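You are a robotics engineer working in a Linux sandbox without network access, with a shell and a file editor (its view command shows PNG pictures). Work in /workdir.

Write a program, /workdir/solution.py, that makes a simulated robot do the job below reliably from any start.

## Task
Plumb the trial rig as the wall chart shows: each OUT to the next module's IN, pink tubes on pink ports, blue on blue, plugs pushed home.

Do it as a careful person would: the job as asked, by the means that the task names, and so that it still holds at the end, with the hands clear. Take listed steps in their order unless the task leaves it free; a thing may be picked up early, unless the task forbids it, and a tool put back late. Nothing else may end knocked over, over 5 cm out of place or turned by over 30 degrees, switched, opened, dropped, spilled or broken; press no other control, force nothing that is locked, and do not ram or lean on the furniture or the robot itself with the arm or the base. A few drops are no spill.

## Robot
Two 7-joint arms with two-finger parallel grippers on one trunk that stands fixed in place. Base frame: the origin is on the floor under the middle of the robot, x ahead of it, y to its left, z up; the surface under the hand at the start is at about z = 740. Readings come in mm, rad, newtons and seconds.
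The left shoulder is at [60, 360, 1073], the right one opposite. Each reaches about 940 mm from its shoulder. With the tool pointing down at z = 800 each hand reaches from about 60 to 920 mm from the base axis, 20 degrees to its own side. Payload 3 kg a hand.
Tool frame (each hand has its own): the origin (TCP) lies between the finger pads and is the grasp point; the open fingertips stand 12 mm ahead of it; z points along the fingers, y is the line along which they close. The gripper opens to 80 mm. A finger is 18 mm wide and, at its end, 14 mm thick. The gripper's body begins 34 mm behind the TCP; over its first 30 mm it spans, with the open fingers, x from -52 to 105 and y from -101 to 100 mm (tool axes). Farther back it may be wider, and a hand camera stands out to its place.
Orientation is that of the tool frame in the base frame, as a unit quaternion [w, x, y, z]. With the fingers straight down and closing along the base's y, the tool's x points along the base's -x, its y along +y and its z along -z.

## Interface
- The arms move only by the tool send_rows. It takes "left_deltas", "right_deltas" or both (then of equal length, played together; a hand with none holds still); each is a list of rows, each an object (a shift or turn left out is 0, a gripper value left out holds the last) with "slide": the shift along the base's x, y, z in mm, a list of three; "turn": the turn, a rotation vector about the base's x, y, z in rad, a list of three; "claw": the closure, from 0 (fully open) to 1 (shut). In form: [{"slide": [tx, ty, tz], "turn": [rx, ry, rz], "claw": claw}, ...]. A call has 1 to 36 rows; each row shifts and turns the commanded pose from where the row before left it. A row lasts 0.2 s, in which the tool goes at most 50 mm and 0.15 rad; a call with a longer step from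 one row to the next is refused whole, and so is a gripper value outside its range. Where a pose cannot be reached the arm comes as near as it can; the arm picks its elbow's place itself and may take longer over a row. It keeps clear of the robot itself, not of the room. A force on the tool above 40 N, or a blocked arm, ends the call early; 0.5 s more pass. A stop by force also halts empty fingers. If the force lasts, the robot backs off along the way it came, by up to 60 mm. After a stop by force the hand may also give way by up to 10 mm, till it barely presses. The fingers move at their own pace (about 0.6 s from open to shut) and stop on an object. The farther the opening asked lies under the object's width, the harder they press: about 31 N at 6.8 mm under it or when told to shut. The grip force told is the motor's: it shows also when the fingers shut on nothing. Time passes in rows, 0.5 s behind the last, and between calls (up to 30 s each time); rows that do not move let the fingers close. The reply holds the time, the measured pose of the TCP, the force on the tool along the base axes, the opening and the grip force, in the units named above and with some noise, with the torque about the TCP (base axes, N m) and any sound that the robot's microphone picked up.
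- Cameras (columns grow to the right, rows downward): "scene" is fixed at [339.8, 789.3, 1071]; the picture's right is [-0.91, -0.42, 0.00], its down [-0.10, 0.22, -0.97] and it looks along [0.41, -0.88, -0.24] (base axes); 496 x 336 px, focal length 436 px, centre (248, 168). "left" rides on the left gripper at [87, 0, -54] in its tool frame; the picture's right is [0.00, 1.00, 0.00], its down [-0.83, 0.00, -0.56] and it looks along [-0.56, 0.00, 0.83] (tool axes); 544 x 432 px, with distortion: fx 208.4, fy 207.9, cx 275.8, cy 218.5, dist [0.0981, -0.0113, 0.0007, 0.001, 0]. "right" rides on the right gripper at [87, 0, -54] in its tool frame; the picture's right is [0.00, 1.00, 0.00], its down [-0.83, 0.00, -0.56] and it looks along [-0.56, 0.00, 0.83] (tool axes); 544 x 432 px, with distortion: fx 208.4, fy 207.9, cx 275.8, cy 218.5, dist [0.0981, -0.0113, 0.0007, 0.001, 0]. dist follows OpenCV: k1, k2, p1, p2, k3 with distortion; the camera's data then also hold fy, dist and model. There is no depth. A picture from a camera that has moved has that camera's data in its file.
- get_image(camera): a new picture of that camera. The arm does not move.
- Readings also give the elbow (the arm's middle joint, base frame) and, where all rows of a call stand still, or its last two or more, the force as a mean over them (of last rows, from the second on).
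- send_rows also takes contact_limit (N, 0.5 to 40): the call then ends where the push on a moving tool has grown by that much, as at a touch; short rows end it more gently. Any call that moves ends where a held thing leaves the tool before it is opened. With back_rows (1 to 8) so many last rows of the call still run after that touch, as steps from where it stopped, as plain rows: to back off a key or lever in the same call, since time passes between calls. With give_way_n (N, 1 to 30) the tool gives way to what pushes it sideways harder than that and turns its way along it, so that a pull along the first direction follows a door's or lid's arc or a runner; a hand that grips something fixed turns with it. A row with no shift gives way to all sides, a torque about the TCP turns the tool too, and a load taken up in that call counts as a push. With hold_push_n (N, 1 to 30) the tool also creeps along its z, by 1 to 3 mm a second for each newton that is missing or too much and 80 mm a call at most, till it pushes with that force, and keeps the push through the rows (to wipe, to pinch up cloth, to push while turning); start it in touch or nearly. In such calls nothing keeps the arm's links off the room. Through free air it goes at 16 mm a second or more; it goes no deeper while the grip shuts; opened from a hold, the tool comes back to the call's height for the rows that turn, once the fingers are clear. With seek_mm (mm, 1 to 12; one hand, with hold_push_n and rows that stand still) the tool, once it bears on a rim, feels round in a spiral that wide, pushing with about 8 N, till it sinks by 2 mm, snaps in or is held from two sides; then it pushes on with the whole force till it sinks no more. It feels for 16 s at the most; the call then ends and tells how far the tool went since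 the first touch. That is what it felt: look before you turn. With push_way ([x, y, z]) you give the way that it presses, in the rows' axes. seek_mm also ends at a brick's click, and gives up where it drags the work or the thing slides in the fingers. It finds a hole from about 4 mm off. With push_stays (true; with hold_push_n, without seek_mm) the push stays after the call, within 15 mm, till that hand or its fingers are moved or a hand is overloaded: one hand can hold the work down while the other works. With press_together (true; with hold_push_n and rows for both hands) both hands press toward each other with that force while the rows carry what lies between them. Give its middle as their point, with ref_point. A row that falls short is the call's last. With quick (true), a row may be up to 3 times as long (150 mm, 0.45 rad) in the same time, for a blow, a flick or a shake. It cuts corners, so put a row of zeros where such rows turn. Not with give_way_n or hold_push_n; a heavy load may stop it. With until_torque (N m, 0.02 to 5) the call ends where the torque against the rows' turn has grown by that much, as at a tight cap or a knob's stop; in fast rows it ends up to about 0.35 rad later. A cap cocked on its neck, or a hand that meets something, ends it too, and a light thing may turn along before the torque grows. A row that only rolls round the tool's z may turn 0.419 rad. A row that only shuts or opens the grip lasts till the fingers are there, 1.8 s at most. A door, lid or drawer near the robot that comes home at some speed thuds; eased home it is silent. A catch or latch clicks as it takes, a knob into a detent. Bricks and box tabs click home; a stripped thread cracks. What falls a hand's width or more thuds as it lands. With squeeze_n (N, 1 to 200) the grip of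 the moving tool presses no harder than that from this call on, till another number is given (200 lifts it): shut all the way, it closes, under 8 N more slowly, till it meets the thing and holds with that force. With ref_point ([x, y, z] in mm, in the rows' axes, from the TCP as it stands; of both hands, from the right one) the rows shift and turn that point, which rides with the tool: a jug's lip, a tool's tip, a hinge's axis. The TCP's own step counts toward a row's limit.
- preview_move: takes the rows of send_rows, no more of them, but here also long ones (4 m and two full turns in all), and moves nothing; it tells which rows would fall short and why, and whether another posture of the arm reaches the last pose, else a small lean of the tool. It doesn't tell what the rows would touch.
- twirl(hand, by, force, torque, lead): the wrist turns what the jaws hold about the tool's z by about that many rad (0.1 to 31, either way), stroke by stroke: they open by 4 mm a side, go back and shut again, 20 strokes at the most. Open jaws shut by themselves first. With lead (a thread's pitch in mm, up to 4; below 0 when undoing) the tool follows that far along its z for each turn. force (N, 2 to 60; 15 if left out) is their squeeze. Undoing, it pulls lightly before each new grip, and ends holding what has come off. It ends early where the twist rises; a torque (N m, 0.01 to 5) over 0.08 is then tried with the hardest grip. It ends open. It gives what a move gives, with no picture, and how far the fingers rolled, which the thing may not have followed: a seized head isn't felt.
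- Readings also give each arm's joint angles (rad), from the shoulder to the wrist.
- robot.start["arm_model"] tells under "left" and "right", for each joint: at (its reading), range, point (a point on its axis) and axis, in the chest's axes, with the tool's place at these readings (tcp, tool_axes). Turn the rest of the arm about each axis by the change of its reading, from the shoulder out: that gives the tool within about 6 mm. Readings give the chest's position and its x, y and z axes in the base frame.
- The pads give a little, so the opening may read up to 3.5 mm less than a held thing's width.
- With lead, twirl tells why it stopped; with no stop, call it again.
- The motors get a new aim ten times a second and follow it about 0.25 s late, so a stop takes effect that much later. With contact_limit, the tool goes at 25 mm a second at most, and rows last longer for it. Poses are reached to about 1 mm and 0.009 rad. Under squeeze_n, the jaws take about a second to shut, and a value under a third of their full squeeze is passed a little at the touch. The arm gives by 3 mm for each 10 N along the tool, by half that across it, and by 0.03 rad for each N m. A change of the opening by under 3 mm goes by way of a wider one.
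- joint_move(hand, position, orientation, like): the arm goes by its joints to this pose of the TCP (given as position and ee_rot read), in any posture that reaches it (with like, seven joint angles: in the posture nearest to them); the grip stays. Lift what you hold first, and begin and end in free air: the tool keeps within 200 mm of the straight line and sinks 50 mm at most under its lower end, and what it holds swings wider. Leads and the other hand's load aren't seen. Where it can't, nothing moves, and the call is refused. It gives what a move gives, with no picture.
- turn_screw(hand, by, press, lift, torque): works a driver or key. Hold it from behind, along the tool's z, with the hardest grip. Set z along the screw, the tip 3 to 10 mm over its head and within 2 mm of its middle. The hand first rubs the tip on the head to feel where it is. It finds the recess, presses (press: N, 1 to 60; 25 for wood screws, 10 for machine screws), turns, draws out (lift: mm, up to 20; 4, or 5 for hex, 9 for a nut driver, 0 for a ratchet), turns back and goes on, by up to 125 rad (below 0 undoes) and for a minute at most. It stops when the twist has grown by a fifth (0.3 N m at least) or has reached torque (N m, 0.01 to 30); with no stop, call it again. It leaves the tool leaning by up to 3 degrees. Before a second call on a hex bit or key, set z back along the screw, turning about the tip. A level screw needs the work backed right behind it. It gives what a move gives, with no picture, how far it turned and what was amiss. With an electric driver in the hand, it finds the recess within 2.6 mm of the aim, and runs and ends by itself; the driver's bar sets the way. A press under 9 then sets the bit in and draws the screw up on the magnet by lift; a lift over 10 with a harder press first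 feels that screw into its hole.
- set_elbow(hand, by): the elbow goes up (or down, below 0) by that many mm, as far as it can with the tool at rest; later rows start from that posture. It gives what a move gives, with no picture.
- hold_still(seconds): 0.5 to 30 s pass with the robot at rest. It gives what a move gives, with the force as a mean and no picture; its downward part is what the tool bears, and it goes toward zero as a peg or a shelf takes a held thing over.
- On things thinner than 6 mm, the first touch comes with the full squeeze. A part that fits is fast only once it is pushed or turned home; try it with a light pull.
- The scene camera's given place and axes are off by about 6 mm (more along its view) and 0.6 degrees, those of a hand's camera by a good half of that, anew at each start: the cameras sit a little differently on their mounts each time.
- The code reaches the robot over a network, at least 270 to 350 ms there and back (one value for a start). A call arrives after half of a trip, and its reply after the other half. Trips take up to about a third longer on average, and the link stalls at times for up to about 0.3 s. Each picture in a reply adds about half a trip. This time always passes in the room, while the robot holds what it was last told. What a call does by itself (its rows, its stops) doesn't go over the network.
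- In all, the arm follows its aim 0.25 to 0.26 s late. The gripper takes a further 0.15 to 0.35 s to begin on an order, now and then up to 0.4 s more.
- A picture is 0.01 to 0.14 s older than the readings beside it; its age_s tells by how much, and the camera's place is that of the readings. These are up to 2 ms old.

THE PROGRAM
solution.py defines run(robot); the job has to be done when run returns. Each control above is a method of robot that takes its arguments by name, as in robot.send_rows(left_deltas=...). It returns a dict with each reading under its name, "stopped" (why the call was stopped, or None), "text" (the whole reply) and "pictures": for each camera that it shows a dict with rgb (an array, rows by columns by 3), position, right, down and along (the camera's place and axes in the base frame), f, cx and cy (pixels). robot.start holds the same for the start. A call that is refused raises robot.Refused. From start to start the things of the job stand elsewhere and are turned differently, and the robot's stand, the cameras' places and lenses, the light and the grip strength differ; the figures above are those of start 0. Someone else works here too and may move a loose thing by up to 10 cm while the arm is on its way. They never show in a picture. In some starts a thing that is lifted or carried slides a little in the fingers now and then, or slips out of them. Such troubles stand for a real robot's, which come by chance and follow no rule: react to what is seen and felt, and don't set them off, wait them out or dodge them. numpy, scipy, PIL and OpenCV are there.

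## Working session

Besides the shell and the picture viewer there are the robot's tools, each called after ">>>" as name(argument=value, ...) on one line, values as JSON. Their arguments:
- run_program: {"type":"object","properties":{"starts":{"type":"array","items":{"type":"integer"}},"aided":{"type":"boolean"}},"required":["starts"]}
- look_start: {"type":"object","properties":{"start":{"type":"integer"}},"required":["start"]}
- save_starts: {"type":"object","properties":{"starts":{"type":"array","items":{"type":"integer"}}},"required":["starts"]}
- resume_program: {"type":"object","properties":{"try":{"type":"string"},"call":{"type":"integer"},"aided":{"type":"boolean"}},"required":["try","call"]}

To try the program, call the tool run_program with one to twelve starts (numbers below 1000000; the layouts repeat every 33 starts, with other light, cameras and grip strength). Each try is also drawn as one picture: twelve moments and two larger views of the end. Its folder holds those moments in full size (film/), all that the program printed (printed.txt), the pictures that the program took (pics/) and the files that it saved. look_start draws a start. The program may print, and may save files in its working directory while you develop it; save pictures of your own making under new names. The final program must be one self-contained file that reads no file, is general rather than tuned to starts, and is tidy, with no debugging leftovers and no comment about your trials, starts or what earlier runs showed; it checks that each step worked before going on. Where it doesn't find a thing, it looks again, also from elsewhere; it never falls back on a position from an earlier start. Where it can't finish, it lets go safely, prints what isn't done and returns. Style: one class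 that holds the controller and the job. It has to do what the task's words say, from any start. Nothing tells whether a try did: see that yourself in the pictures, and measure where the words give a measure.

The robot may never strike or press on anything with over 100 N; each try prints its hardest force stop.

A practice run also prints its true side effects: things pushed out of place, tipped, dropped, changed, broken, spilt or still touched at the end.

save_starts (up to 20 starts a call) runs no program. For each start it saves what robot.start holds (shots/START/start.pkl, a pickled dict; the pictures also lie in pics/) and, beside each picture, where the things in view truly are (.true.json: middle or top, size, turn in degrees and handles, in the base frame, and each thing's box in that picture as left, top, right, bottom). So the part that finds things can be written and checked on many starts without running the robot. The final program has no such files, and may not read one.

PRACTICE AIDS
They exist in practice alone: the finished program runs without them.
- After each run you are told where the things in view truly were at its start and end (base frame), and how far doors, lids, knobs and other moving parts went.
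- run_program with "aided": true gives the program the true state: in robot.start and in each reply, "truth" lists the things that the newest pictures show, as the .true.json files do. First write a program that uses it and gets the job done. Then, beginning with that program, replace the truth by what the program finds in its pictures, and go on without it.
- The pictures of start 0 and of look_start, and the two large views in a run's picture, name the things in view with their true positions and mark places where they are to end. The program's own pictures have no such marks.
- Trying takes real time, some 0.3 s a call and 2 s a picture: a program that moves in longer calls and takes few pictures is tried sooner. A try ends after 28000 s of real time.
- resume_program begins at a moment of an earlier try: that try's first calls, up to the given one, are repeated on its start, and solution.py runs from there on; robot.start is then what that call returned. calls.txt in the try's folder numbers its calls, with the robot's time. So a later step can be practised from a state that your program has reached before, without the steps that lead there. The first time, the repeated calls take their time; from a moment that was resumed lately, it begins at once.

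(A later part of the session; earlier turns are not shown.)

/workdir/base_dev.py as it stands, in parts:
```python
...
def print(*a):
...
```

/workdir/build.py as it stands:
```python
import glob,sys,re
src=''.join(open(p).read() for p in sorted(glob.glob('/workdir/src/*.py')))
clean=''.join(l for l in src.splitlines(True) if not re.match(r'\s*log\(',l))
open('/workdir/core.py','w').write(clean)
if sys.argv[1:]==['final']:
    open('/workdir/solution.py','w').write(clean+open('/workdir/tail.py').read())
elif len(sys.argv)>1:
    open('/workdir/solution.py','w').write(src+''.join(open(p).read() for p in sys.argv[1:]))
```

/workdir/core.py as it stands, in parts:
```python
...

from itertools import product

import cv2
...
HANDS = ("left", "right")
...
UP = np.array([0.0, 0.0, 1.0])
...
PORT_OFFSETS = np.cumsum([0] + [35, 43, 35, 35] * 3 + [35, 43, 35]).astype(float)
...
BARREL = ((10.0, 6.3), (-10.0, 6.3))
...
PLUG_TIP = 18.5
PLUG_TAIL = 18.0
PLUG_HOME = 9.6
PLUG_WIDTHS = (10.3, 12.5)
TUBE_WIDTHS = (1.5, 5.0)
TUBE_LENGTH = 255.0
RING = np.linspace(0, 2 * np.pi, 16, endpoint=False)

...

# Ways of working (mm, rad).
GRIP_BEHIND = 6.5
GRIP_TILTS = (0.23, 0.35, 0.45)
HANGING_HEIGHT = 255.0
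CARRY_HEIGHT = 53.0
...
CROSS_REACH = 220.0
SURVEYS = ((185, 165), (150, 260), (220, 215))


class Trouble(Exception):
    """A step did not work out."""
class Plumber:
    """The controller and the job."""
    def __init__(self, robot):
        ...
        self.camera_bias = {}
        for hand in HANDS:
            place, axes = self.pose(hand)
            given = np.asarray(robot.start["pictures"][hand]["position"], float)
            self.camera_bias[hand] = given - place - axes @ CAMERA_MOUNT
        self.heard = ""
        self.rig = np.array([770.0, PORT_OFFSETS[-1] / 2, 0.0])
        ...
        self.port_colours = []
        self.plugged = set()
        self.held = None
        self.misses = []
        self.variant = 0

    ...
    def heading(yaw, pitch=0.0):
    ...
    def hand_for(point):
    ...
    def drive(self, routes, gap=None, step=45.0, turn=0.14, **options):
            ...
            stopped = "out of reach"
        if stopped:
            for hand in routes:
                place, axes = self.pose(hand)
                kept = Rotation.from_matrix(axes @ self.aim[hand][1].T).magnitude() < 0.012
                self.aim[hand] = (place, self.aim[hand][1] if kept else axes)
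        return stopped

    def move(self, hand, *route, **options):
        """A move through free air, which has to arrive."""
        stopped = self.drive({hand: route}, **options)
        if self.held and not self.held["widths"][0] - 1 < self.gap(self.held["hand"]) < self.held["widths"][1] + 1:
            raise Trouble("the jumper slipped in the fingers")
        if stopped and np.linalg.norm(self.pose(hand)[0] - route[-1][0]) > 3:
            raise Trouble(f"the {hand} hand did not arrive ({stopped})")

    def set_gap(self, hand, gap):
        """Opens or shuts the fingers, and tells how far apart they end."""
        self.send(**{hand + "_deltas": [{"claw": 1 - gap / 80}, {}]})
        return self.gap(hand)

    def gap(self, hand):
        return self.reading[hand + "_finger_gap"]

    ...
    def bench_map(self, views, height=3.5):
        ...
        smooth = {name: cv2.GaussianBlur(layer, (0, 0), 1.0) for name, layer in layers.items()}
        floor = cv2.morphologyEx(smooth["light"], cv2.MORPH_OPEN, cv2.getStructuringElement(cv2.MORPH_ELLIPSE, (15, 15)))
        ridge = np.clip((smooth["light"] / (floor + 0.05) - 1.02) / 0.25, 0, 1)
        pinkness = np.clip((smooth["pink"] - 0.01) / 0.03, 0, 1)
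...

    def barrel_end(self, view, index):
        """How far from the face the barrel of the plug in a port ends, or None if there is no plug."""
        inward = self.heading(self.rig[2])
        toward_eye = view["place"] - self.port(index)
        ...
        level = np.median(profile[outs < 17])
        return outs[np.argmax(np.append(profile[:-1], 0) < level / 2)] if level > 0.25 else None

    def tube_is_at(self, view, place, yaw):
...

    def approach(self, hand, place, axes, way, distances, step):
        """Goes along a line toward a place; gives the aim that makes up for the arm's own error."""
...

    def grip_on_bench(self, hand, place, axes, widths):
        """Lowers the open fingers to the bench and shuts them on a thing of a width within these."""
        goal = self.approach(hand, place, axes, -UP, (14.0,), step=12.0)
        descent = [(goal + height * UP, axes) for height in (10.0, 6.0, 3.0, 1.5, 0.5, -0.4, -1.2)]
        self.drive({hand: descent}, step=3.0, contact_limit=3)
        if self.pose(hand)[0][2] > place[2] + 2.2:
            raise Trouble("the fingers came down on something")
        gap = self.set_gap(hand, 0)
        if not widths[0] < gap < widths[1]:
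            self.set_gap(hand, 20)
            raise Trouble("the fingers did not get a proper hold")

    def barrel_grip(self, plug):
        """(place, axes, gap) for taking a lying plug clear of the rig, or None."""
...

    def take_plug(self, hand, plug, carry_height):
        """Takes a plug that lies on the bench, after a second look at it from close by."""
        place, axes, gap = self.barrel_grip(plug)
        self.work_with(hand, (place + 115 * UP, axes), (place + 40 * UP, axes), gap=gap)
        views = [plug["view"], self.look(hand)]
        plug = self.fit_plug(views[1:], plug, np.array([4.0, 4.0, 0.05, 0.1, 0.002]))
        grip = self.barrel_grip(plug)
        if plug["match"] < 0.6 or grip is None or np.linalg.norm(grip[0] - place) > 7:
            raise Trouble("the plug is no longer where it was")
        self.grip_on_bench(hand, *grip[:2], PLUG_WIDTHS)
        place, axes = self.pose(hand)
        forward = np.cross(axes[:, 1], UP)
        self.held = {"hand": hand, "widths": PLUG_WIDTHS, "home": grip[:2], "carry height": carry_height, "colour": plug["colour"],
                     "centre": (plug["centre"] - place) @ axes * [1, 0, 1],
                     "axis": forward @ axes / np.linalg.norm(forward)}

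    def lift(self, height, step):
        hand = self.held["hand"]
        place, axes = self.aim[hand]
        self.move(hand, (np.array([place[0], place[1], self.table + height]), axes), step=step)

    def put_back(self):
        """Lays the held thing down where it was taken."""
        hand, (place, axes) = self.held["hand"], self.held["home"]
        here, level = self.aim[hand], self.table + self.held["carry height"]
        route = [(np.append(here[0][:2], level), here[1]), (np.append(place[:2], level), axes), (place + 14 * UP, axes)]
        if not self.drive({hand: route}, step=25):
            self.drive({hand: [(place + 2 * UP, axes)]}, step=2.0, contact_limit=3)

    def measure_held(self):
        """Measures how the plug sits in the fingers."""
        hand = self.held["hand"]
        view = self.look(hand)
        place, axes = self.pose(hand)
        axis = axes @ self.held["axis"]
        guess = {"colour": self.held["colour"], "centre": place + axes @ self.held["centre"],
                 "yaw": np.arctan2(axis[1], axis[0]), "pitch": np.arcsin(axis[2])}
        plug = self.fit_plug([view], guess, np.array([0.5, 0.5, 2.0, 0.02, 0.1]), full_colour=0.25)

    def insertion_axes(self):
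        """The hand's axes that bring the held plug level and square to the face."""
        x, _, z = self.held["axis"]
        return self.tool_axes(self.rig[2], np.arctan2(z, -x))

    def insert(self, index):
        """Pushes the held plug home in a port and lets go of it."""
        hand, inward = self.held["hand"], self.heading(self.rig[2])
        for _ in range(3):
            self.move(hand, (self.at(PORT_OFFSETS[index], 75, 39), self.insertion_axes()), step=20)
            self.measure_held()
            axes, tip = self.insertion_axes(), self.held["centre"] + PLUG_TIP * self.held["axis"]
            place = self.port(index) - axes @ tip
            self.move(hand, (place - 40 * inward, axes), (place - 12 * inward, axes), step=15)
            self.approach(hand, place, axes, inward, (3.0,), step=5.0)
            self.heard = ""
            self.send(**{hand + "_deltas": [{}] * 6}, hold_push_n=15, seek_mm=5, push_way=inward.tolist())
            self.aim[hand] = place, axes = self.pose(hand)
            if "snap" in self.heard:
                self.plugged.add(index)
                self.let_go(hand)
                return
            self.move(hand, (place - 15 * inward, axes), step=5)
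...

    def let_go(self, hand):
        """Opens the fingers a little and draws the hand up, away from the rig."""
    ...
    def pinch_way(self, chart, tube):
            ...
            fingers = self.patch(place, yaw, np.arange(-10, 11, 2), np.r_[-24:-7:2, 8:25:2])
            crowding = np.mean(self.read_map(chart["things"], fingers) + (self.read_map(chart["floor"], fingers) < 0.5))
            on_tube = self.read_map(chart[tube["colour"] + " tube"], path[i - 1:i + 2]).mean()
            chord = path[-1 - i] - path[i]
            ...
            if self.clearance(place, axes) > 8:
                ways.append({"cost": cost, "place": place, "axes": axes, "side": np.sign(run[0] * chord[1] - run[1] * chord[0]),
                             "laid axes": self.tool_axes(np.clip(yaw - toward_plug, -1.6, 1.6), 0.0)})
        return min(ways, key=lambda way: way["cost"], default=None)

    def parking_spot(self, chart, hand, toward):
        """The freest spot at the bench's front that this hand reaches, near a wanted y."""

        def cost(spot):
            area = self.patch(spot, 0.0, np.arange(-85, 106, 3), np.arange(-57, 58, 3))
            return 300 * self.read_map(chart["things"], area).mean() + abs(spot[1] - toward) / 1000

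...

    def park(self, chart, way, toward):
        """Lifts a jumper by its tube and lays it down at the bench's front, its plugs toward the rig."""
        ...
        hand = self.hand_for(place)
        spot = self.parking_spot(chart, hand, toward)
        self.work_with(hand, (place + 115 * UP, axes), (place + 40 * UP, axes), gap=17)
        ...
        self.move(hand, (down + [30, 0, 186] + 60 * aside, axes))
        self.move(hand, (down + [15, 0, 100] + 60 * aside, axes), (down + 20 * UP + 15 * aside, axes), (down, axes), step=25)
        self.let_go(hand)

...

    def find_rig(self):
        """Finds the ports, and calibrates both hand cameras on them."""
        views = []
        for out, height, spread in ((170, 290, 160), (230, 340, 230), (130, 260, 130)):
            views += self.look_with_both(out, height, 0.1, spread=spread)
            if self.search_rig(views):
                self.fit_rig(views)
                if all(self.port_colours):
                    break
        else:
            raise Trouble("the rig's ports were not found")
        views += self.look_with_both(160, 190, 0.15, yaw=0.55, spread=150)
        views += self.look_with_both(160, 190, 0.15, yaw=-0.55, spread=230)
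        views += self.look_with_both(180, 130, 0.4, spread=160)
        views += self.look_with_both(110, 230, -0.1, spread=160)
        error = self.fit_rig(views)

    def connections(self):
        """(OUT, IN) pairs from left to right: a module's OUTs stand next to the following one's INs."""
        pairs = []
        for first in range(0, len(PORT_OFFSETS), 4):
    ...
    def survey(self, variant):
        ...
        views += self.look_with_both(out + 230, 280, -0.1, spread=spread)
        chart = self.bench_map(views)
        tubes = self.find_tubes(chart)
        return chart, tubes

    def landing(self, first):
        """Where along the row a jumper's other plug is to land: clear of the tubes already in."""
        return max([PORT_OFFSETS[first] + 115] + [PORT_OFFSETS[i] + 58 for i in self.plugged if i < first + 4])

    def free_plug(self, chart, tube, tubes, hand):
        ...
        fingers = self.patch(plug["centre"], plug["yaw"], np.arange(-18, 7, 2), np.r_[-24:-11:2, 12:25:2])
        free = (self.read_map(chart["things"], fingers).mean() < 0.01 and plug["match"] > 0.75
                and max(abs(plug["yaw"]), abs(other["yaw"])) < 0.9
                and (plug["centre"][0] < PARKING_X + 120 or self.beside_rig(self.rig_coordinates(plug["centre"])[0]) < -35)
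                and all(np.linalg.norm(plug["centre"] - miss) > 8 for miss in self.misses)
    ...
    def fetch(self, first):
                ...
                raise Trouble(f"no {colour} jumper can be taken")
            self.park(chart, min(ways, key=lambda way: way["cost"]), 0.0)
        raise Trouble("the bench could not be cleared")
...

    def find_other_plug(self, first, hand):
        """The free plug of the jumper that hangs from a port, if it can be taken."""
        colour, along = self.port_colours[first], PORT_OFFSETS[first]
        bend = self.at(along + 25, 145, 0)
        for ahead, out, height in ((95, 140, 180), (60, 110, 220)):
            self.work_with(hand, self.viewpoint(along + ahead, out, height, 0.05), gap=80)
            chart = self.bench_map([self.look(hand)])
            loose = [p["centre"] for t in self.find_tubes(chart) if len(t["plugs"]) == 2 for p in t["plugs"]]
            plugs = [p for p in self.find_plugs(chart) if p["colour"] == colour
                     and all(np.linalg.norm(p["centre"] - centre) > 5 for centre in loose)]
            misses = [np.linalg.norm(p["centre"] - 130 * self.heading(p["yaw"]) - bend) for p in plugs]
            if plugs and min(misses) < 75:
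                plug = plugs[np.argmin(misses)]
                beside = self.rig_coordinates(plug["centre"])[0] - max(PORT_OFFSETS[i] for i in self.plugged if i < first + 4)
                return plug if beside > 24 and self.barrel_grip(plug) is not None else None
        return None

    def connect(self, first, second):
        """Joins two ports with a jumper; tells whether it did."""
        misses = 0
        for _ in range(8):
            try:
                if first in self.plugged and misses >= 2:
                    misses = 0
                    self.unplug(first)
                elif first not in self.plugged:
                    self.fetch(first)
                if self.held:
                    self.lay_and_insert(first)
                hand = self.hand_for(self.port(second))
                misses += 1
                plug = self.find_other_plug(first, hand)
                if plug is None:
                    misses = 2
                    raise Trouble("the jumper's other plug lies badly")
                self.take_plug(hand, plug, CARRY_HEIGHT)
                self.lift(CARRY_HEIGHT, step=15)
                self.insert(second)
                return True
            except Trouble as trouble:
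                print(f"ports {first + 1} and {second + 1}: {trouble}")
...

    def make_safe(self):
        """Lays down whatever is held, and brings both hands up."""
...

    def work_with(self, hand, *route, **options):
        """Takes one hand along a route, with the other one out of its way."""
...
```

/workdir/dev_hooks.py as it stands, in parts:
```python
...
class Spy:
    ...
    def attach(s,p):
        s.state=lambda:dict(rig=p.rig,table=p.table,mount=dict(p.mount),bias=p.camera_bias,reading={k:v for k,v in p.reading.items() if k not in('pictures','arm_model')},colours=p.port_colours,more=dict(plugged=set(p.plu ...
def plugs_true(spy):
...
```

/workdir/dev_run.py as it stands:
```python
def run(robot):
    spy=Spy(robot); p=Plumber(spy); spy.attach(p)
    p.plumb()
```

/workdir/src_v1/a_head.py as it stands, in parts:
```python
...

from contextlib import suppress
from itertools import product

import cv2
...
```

```bash
cd /workdir
python3 - <<'E'
import re
def sub(path,a,b):
    s=open(path).read(); assert s.count(a)==1,(path,a,s.count(a)); open(path,'w').write(s.replace(a,b))
H='src/a_head.py'
sub(H,'from itertools import product\n','from contextlib import suppress\nfrom itertools import product\n')
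sub(H,'''PLUG_HOME = 9.6
PLUG_WIDTHS = (10.3, 12.5)
TUBE_WIDTHS = (1.5, 5.0)
''','''PLUG_HOME = 9.6
PLUG_PROUD = 11.5
PLUG_WIDTHS = (10.0, 12.5)
TUBE_WIDTHS = (1.2, 5.0)
''')
sub(H,'''# Ways of working (mm, rad).''','''# Ways of working (mm, rad, s).''')
sub(H,'''SURVEYS = ((185, 165), (150, 260), (220, 215))
''','''SURVEYS = ((185, 165), (150, 260), (220, 215))
TIME_ALLOWED = 6000.0
''')
sub(H,'''        self.plugged = set()
        self.held = None
        self.misses = []
''','''        self.plugged = {}  # port -> how far out from the face the middle of its plug stands
        self.held = None
        self.misses = []  # places where a grip has failed
''')
M='src/b_move.py'
sub(M,'''        if stopped:
            for hand in routes:
                place, axes = self.pose(hand)
                kept = Rotation.from_matrix(axes @ self.aim[hand][1].T).magnitude() < 0.012
                self.aim[hand] = (place, self.aim[hand][1] if kept else axes)
        return stopped
''','''        for hand in routes:
            self.track(hand, 1.0 if stopped else 0.6)
        return stopped

    def track(self, hand, share):
        """Draws the hand's aim toward its measured pose, so that the next move makes up the error."""
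        (place, axes), (true_place, true_axes) = self.aim[hand], self.pose(hand)
        spin = Rotation.from_rotvec(share * Rotation.from_matrix(true_axes @ axes.T).as_rotvec())
        self.aim[hand] = place + share * (true_place - place), spin.as_matrix() @ axes

    def reset_posture(self, hand):
        """Brings the arm back to its first posture, from which it drifts over many moves."""
        place, axes = self.aim[hand]
        orientation = np.roll(Rotation.from_matrix(axes).as_quat(), 1)
        with suppress(self.robot.Refused):
            self.reading = self.robot.joint_move(hand=hand, position=place.tolist(), orientation=orientation.tolist(),
                                                 like=list(self.robot.start[hand + "_joint angles"]))
            self.track(hand, 1.0 if self.reading["stopped"] else 0.6)
''')
sub(M,'''        if self.held and not self.held["widths"][0] - 1 < self.gap(self.held["hand"]) < self.held["widths"][1] + 1:
            raise''','''        if self.held and self.gap(self.held["hand"]) < 0.7 * self.held["widths"][0]:
            raise''')
sub(M,'''    def gap(self, hand):
''','''    def grip(self, hand, widths):
        """Shuts the fingers on a thing whose width has to lie within these."""
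        gap = self.set_gap(hand, 0)
        if self.reading["stopped"]:
            self.track(hand, 1.0)
            gap = self.set_gap(hand, 0)
        log('   gap', gap)
        if not widths[0] < gap < widths[1]:
            self.set_gap(hand, 20)
            raise Trouble("the fingers did not get a proper hold")

    def gap(self, hand):
''')
G='src/e_grasp.py'
s=open(G).read()
a=s.index('    def approach(');b=s.index('    def barrel_grip(')
s=s[:a]+'''    def grip_on_bench(self, hand, place, axes, widths):
        """Lowers the open fingers till they touch the bench, eases off and shuts them."""
        self.move(hand, (place + 14 * UP, axes), step=12)
        descent = [(place + height * UP, axes) for height in (10.0, 6.0, 3.0, 1.5, 0.5, -0.4, -1.2)]
        touched = self.drive({hand: descent}, step=3, contact_limit=3)
        log('   touch', self.pose(hand)[0] - place, bool(touched))
        if self.pose(hand)[0][2] > place[2] + 2.0:
            raise Trouble("the fingers came down on something")
        self.drive({hand: [(self.pose(hand)[0] + (0.2 if touched else 0.5) * UP, self.aim[hand][1])]})
        log('   eased', self.pose(hand)[0] - place)
        self.grip(hand, widths)

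'''+s[b:]
a=s.index('    def take_plug(');b=s.index('    def lift(')
s=s[:a]+'''    def take_plug(self, hand, plug, carry_height):
        """Takes a plug that lies on the bench, after a second look at it from close by."""
        place, axes, gap = self.barrel_grip(plug)
        self.work_with(hand, (place + 115 * UP, axes), (place + 40 * UP, axes), gap=gap)
        plug = self.fit_plug([self.look(hand)], plug, np.array([4.0, 4.0, 0.05, 0.1, 0.002]))
        log('   plug', rc(self, plug), truth_near(self, plug), 'tilt/roll', np.degrees(axes[2, :2]), 'gap', gap)
        way = self.barrel_grip(plug)
        if plug["match"] < 0.55 or way is None or np.linalg.norm(way[0] - place) > 7:
            raise Trouble("the plug is not where it was seen")
        self.grip_on_bench(hand, *way[:2], PLUG_WIDTHS)
        self.note_plug(hand, plug["colour"], plug["centre"], way[:2], carry_height)

    def note_plug(self, hand, colour, centre, home, carry_height):
        """Notes how the plug just gripped sits in the fingers, and where it may be laid down."""
        place, axes = self.pose(hand)
        forward = np.cross(axes[:, 1], UP)
        self.held = {"hand": hand, "widths": PLUG_WIDTHS, "home": home, "carry height": carry_height,
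                     "colour": colour, "centre": (centre - place) @ axes * [1, 0, 1],
                     "axis": forward @ axes / np.linalg.norm(forward)}

'''+s[b:]
a=s.index('    def put_back(');b=s.index('    def let_go(')
s=s[:a]+'''    def put_back(self):
        """Lowers the held jumper to the bench again."""
        hand, (place, axes) = self.held["hand"], self.held["home"]
        here, level = self.aim[hand], self.table + self.held["carry height"]
        route = [(np.append(here[0][:2], level), here[1]), (np.append(place[:2], level), axes),
                 (place + 14 * UP, axes)]
        if not self.drive({hand: route}, step=25):
            self.drive({hand: [(place + 2 * UP, axes)]}, step=2, contact_limit=3)

    def check_held(self):
        """Looks at how the plug sits in the fingers, and allows for it if it has slid."""
        held = self.held
        view = self.look(held["hand"])
        place, axes = self.pose(held["hand"])
        axis = axes @ held["axis"]
        guess = {"colour": held["colour"], "centre": place + axes @ held["centre"],
                 "yaw": np.arctan2(axis[1], axis[0]), "pitch": np.arcsin(axis[2])}
        plug = self.fit_plug([view], guess, np.array([0.5, 0.5, 2.0, 0.02, 0.1]), full_colour=0.25)
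        centre, axis = (plug["centre"] - place) @ axes * [1, 0, 1], self.heading(guess["yaw"], plug["pitch"]) @ axes
        log('   held', held["centre"], '->', centre, 'pitch', guess["pitch"] * 57.3, plug["pitch"] * 57.3, plug["match"], truth_held(self, held["hand"]))
        if np.linalg.norm(centre - held["centre"] + PLUG_TIP * (axis - held["axis"])) > 2.5:
            held.update(centre=centre, axis=axis)
            log('   ADOPT')
        if plug["match"] < 0.6 or held["centre"][2] > 14 or not 0.1 < self.levelling_tilt() < 0.6:
            raise Trouble("the plug sits badly in the fingers")

    def levelling_tilt(self):
        """The hand's tilt at which the held plug lies level."""
        return np.arctan2(self.held["axis"][2], -self.held["axis"][0])

    def insertion_axes(self):
        return self.tool_axes(self.rig[2], self.levelling_tilt())

    def insert(self, index):
        """Pushes the held plug into a port till it snaps home, and lets go of it."""
        hand, inward = self.held["hand"], self.heading(self.rig[2])
        for _ in range(3):
            self.move(hand, (self.at(PORT_OFFSETS[index], 75, 39), self.insertion_axes()), step=20)
            self.check_held()
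            axes, tip = self.insertion_axes(), self.held["centre"] + PLUG_TIP * self.held["axis"]
            place = self.port(index) - axes @ tip
            self.move(hand, (place - 40 * inward, axes), (place - 12 * inward, axes), step=15)
            self.move(hand, (place - 3 * inward, axes), step=5)
            self.heard = ""
            self.send(**{hand + "_deltas": [{}] * 6}, hold_push_n=15, seek_mm=5, push_way=inward.tolist())
            self.track(hand, 1.0)
            place, axes = self.pose(hand)
            log('   insert', index, (place + axes @ tip - self.port(index)) @ self.tool_axes(self.rig[2], 0) * [-1, 1, -1], self.heard)
            if "snap" in self.heard:
                self.plugged[index] = PLUG_HOME
                self.let_go(hand)
                return
            self.move(hand, (place - 15 * inward, axes), step=5)
        raise Trouble("a plug would not go into its port")

    def unplug(self, index):
        """Draws a plug out of its port again and keeps it in the fingers."""
        hand, inward = self.hand_for(self.port(index)), self.heading(self.rig[2])
        axes = self.tool_axes(self.rig[2], GRIP_TILTS[0])
        centre = self.port(index) - self.plugged[index] * inward
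        place = centre - (GRIP_BEHIND + 0.5) * inward + 7 * UP
        self.work_with(hand, (place + 120 * UP - 35 * inward, axes), (place + 30 * UP - 3 * inward, axes), gap=20)
        self.move(hand, (place + 14 * UP, axes), step=12)
        self.drive({hand: [(place, axes)]}, step=2.5, contact_limit=4)
        self.grip(hand, PLUG_WIDTHS)
        home = self.on_bench(self.at(min(PORT_OFFSETS[index] + 70, PORT_OFFSETS[-4]), 120, 0), axes, 12), axes
        self.note_plug(hand, self.port_colours[index], centre, home, HANGING_HEIGHT)
        del self.plugged[index]
        self.move(hand, (self.pose(hand)[0] - 14 * inward, axes), step=3)
        self.move(hand, (self.at(PORT_OFFSETS[index], 80, 75), axes), step=15)

'''+s[b:]
open(G,'w').write(s)
J='src/f_job.py'
s=open(J).read()
a=s.index('    def find_rig(');b=s.index('    def connections(')
s=s[:a]+'''    def find_rig(self):
        """Finds the ports, and calibrates both hand cameras on them."""
        views = []
        for out, height, spread in ((170, 290, 160), (230, 340, 230), (130, 260, 130)):
            views += self.look_with_both(out, height, 0.1, spread=spread)
            if not self.search_rig(views):
                continue
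            self.fit_rig(views)
            if not all(self.port_colours):
                continue
            views += self.look_with_both(160, 190, 0.15, yaw=0.55, spread=150)
            views += self.look_with_both(160, 190, 0.15, yaw=-0.55, spread=230)
            views += self.look_with_both(180, 130, 0.4, spread=160)
            views += self.look_with_both(110, 230, -0.1, spread=160)
            if self.fit_rig(views) < 0.4 and all(self.port_colours):
                log('rig', self.rig[:2], self.rig[2] * 57.3, self.table, len(views), ''.join(c[0] for c in self.port_colours))
                return
        raise Trouble("the rig's ports were not found")

'''+s[b:]
s=s.replace('''        chart = self.bench_map(views)
        tubes = self.find_tubes(chart)
''','''        for hand in HANDS:
            self.reset_posture(hand)
        chart = self.bench_map(views)
        tubes = self.find_tubes(chart)
''')
s=s.replace('''        """Where along the row a jumper's other plug is to land: clear of the tubes already in."""
        return max([PORT_OFFSETS[first] + 115] + [PORT_OFFSETS[i] + 58 for i in self.plugged if i < first + 4])
''','''        """Where along the row a jumper's other plug is to land: past the tubes already in, before the rig."""
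        past = [PORT_OFFSETS[first] + 115] + [PORT_OFFSETS[i] + 58 for i in self.plugged if i < first + 4]
        return min(max(past), PORT_OFFSETS[-1] + 15)
''')
a=s.index('    def find_other_plug(');b=s.index('    def make_safe(')
s=s[:a]+'''    def find_other_plug(self, first, hand):
        """The free plug of the jumper that hangs from a port."""
        colour, along = self.port_colours[first], PORT_OFFSETS[first]
        bend = self.at(along + 25, 145, 0)
        for ahead, out, height in ((95, 140, 180), (60, 110, 220)):
            self.work_with(hand, self.viewpoint(along + ahead, out, height, 0.05), gap=80)
            chart = self.bench_map([self.look(hand)])
            loose = [p["centre"] for t in self.find_tubes(chart) if len(t["plugs"]) == 2 for p in t["plugs"]]
            plugs = [p for p in self.find_plugs(chart) if p["colour"] == colour
                     and all(np.linalg.norm(p["centre"] - centre) > 5 for centre in loose)]
            log('  other', [rc(self, p) for p in plugs])
            strays = [np.linalg.norm(p["centre"] - 130 * self.heading(p["yaw"]) - bend) for p in plugs]
            if plugs and min(strays) < 75:
                return plugs[np.argmin(strays)]
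        raise Trouble("the jumper's other plug was not found")

    def insert_other_plug(self, first, second):
        """Takes the free plug of the jumper that hangs from one port, and plugs it into the other."""
        hand = self.hand_for(self.port(second))
        plug = self.find_other_plug(first, hand)
        along = self.rig_coordinates(plug["centre"])[0]
        beside = along - max(PORT_OFFSETS[i] for i in self.plugged if i < first + 4)
        if beside < 24 or self.beside_rig(along) > 18 or self.barrel_grip(plug) is None:
            raise Trouble("the jumper's other plug lies badly")
        self.take_plug(hand, plug, CARRY_HEIGHT)
        self.lift(CARRY_HEIGHT, step=15)
        self.insert(second)

    def joined(self, *ports):
        return all(self.plugged.get(i, np.inf) < PLUG_PROUD for i in ports)

    def connect(self, first, second):
        """Joins two ports with a jumper, going on from whatever state they are in."""
        tries = 0
        for _ in range(24):
            if self.joined(first, second) or self.reading["t"] > TIME_ALLOWED:
                return
            proud = [i for i in (first, second) if i in self.plugged and not self.joined(i)]
            try:
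                if proud:
                    self.unplug(proud[0])
                    self.insert(proud[0])
                elif second in self.plugged:
                    self.unplug(second)
                    self.make_safe()
                elif first not in self.plugged:
                    tries = 0
                    self.fetch(first)
                    self.lay_and_insert(first)
                else:
                    tries += 1
                    self.finish_or_lay_anew(first, second, tries)
            except Trouble as trouble:
                print(f"Ports {first + 1} and {second + 1}: {trouble}.")
                log('TROUBLE', first, second, trouble)
                self.make_safe()
                self.inspect()

    def finish_or_lay_anew(self, first, second, tries):
        """Tries twice for the other plug, then lays the jumper anew, and at last returns it to the bench."""
        if tries % 3:
            self.insert_other_plug(first, second)
            return
        self.unplug(first)
        if tries == 3:
            self.lay_and_insert(first)
        else:
            self.make_safe()

'''+s[b:]
a=s.index('    def work_with(')
s=s[:a]+'''    def rest(self, hand):
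        """Takes a hand up and to its own side, out of the way."""
        place = np.array([430.0, 500.0 if hand == "left" else -500.0, self.table + 280])
        if np.linalg.norm(self.aim[hand][0] - place) > 20:
            self.drive({hand: [(place, self.tool_axes(0.0, 0.0))]})

    def work_with(self, hand, *route, **options):
        """Takes one hand along a route, with the other one at rest."""
        self.rest(HANDS[1 - HANDS.index(hand)])
        self.move(hand, *route, **options)

    def inspect(self):
        """Looks at which ports hold a plug, and how deep."""
        views = self.look_with_both(110, 230, -0.1, spread=150)
        ends = {i: self.barrel_end(views[2 * i // len(PORT_OFFSETS)], i) for i in range(len(PORT_OFFSETS))}
        log('  ends', [ends[i] and round(float(ends[i]), 1) for i in sorted(ends)], 'CHANGED' if {i for i in ends if ends[i]} != set(self.plugged) else '')
        self.plugged = {i: end + BARREL[1][0] for i, end in ends.items() if end is not None}

    def plumb(self):
        """Does the job, leaves the hands clear and says what is not done."""
        undone = ["all of the plumbing"]
        try:
            self.find_rig()
            for _ in range(3):
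                for first, second in self.connections():
                    log('CONNECT', first, second)
                    self.connect(first, second)
                self.inspect()
                if self.joined(*range(len(PORT_OFFSETS))):
                    break
        except (Trouble, self.robot.Refused) as trouble:
            print(f"Stopped: {trouble}.")
            for hand in HANDS:
                self.track(hand, 1.0)
        self.make_safe()
        for hand in HANDS:
            self.rest(hand)
        undone = [str(i + 1) for i in range(len(PORT_OFFSETS)) if not self.joined(i)]
        log('DONE', sorted(self.plugged))
        print(f"Not done: no plug is home in ports {', '.join(undone)}." if undone else "All plugs are home.")
'''
s=s.replace('''        undone = ["all of the plumbing"]\n''','')
open(J,'w').write(s)
open('tail.py','w').write('''

def run(robot):
    Plumber(robot).plumb()
''')
E
sed -i 's/plugged=set(p.plugged)/plugged=dict(p.plugged)/' dev_hooks.py
python3 build.py dev_hooks.py dev_run.py && python3 -c "import solution" && python3 -m pyflakes core.py 2>&1 | head; grep -n "approach\|measure_held" src/*; awk 'length>120' core.py | cut -c1-80
```

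```text
python3.13: No module named pyflakes
        floor = cv2.morphologyEx(smooth["light"], cv2.MORPH_OPEN, cv2.getStructu
                ways.append({"cost": cost, "place": place, "axes": axes, "side":
        self.move(hand, (down + [15, 0, 100] + 60 * aside, axes), (down + 20 * U
                and (plug["centre"][0] < PARKING_X + 120 or self.beside_rig(self
```

```bash
cd /workdir && python3 - <<'E'
def sub(path,a,b):
    s=open(path).read(); assert s.count(a)==1,(path,a,s.count(a)); open(path,'w').write(s.replace(a,b))
sub('src/d_plugs.py','''        floor = cv2.morphologyEx(smooth["light"], cv2.MORPH_OPEN, cv2.getStructuringElement(cv2.MORPH_ELLIPSE, (15, 15)))
''','''        disc = cv2.getStructuringElement(cv2.MORPH_ELLIPSE, (15, 15))
        floor = cv2.morphologyEx(smooth["light"], cv2.MORPH_OPEN, disc)
''')
sub('src/e_grasp.py','''                ways.append({"cost": cost, "place": place, "axes": axes, "side": np.sign(run[0] * chord[1] - run[1] * chord[0]),
''','''                ways.append({"cost": cost, "place": place, "axes": axes,
                             "side": np.sign(run[0] * chord[1] - run[1] * chord[0]),
''')
sub('src/e_grasp.py','''        self.move(hand, (down + [15, 0, 100] + 60 * aside, axes), (down + 20 * UP + 15 * aside, axes), (down, axes), step=25)
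''','''        stations = (down + [15, 0, 100] + 60 * aside, down + 20 * UP + 15 * aside, down)
        self.move(hand, *[(station, axes) for station in stations], step=25)
''')
sub('src/e_grasp.py','''            crowding = np.mean(self.read_map(chart["things"], fingers) + (self.read_map(chart["floor"], fingers) < 0.5))
''','''            unknown = self.read_map(chart["floor"], fingers) < 0.5
            crowding = np.mean(self.read_map(chart["things"], fingers) + unknown)
''')
sub('src/e_grasp.py','''    def parking_spot(self, chart, hand, toward):
        """The freest spot at the bench's front that this hand reaches, near a wanted y."""
''','''    def parking_spot(self, chart, hand):
        """The freest spot at the bench's front that this hand reaches, near the middle if it can be."""
''')
sub('src/e_grasp.py','abs(spot[1] - toward) / 1000','abs(spot[1]) / 1000')
sub('src/e_grasp.py','def park(self, chart, way, toward):','def park(self, chart, way):')
sub('src/e_grasp.py','self.parking_spot(chart, hand, toward)','self.parking_spot(chart, hand)')
J='src/f_job.py'
sub(J,'key=lambda way: way["cost"]), 0.0)','key=lambda way: way["cost"]))')
sub(J,'''        free = (self.read_map(chart["things"], fingers).mean() < 0.01 and plug["match"] > 0.75
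''','''        along = self.rig_coordinates(plug["centre"])[0]
        free = (self.read_map(chart["things"], fingers).mean() < 0.01 and plug["match"] > 0.75
''')
sub(J,'self.beside_rig(self.rig_coordinates(plug["centre"])[0]) < -35)','self.beside_rig(along) < -35)')
s=open(J).read()
a=s.index('    def inspect(');b=s.index('    def plumb(')
s=s[:a]+'''    def inspect(self):
        """Looks at which ports hold a plug and how deep; looks again from elsewhere if that is a surprise."""
        found = {}
        for out, height, spread in ((110, 230, 150), (125, 210, 180)):
            views = self.look_with_both(out, height, -0.1, spread=spread)
            for i in range(len(PORT_OFFSETS)):
                depth = self.plug_in_port(views[2 * i // len(PORT_OFFSETS)], i)
                if depth is not None:
                    found[i] = min(depth, found.get(i, np.inf))
            log('  ends', [round(float(found[i]), 1) if i in found else None for i in range(16)], 'CHANGED' if set(found) != set(self.plugged) else '')
            if found.keys() == self.plugged.keys() and all(depth < PLUG_PROUD for depth in found.values()):
                break
        self.plugged = found

'''+s[b:]
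open(J,'w').write(s)
sub('src/d_plugs.py','''    def barrel_end(self, view, index):
        """How far from the face the barrel of the plug in a port ends, or None if there is no plug."""
''','''    def plug_in_port(self, view, index):
        """How far out from the face the middle of the plug in a port stands, or None if there is no plug."""
''')
sub('src/d_plugs.py','''        return outs[np.argmax(np.append(profile[:-1], 0) < level / 2)] if level > 0.25 else None
''','''        barrel_end = outs[np.argmax(np.append(profile[:-1], 0) < level / 2)]
        log('     level', index, level)
        return barrel_end + BARREL[1][0] if level > 0.25 else None
''')
E
python3 build.py dev_hooks.py dev_run.py && cat > t6.py <<'E'
import re,glob,numpy as np,core
from devload import *
from core import *
for d in sorted(glob.glob('runs/015_start*')):
    ns=[int(l.split()[0][1:]) for l in open(d+'/log.txt') if ' img ' in l]
    out=[]
    for tag,pair in (('end',ns[-2:]),('empty',ns[8:10])):
        p,V=load(d[5:],pair) if False else load(d[5:]+'/../'+d[5:],pair)
        pe,_=load(d[5:]+'/../'+d[5:],ns[-1:]); p.rig,p.table,p.mount=pe.rig,pe.table,pe.mount
        L=[]
        for i in range(16):
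            view=V[i//8];inward=p.heading(p.rig[2]);te=view['place']-p.port(i);te-=(te@inward)*inward
            outs=np.arange(12.,17,.25);line=p.port(i)+3.5*te/np.linalg.norm(te)-np.outer(outs,inward)
            L.append(np.median(p.sample(view[p.port_colours[i]],p.project(view,line)[None])[0]))
        out.append('%s %.2f..%.2f'%(tag,min(L),max(L)))
    print(d,*out)
E
python3 t6.py
```

```text
runs/015_start10 end 0.41..0.66 empty -0.10..-0.01
runs/015_start11 end -0.05..0.64 empty -0.10..-0.01
runs/015_start12 end 0.39..0.66 empty -0.15..-0.01
runs/015_start13 end 0.43..0.65 empty -0.12..-0.02
runs/015_start14 end 0.36..0.66 empty -0.11..-0.02
runs/015_start3 end 0.36..0.64 empty -0.13..-0.02
runs/015_start4 end 0.41..0.64 empty -0.14..-0.02
runs/015_start5 end 0.41..0.67 empty -0.13..-0.02
runs/015_start6 end 0.37..0.64 empty -0.11..-0.02
runs/015_start7 end 0.40..0.65 empty -0.14..-0.03
runs/015_start8 end 0.38..0.67 empty -0.70..-0.02
runs/015_start9 end 0.38..0.64 empty -0.15..-0.02
```

```bash
cd /workdir && sed -i "/log('     level'/d; s/if level > 0.25 else None/if level > 0.18 else None/" src/d_plugs.py && python3 build.py dev_hooks.py dev_run.py && python3 -c "import solution" && cat > summ.sh <<'E'
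#!/bin/bash
for d in $(ls -d runs/$1_start* | sort -t t -k3 -n); do echo "$d parks $(grep -c '^  park' $d/log.txt) surveys $(grep -c '^  survey' $d/log.txt) adopt $(grep -c ADOPT $d/log.txt) nosnap $(grep '^   insert' $d/log.txt | grep -vc snap) trouble $(grep -c TROUBLE $d/log.txt) changed $(grep -c CHANGED $d/log.txt) $(grep '^rig' $d/log.txt) done $(grep DONE $d/log.txt | tr -cd , | wc -c)+1 max $(grep '^  ends' $d/log.txt | tail -1 | grep -oE '[0-9]+\.[0-9]' | sort -n | tail -1)"; done
E
chmod +x summ.sh
```

```text
(no output)
```

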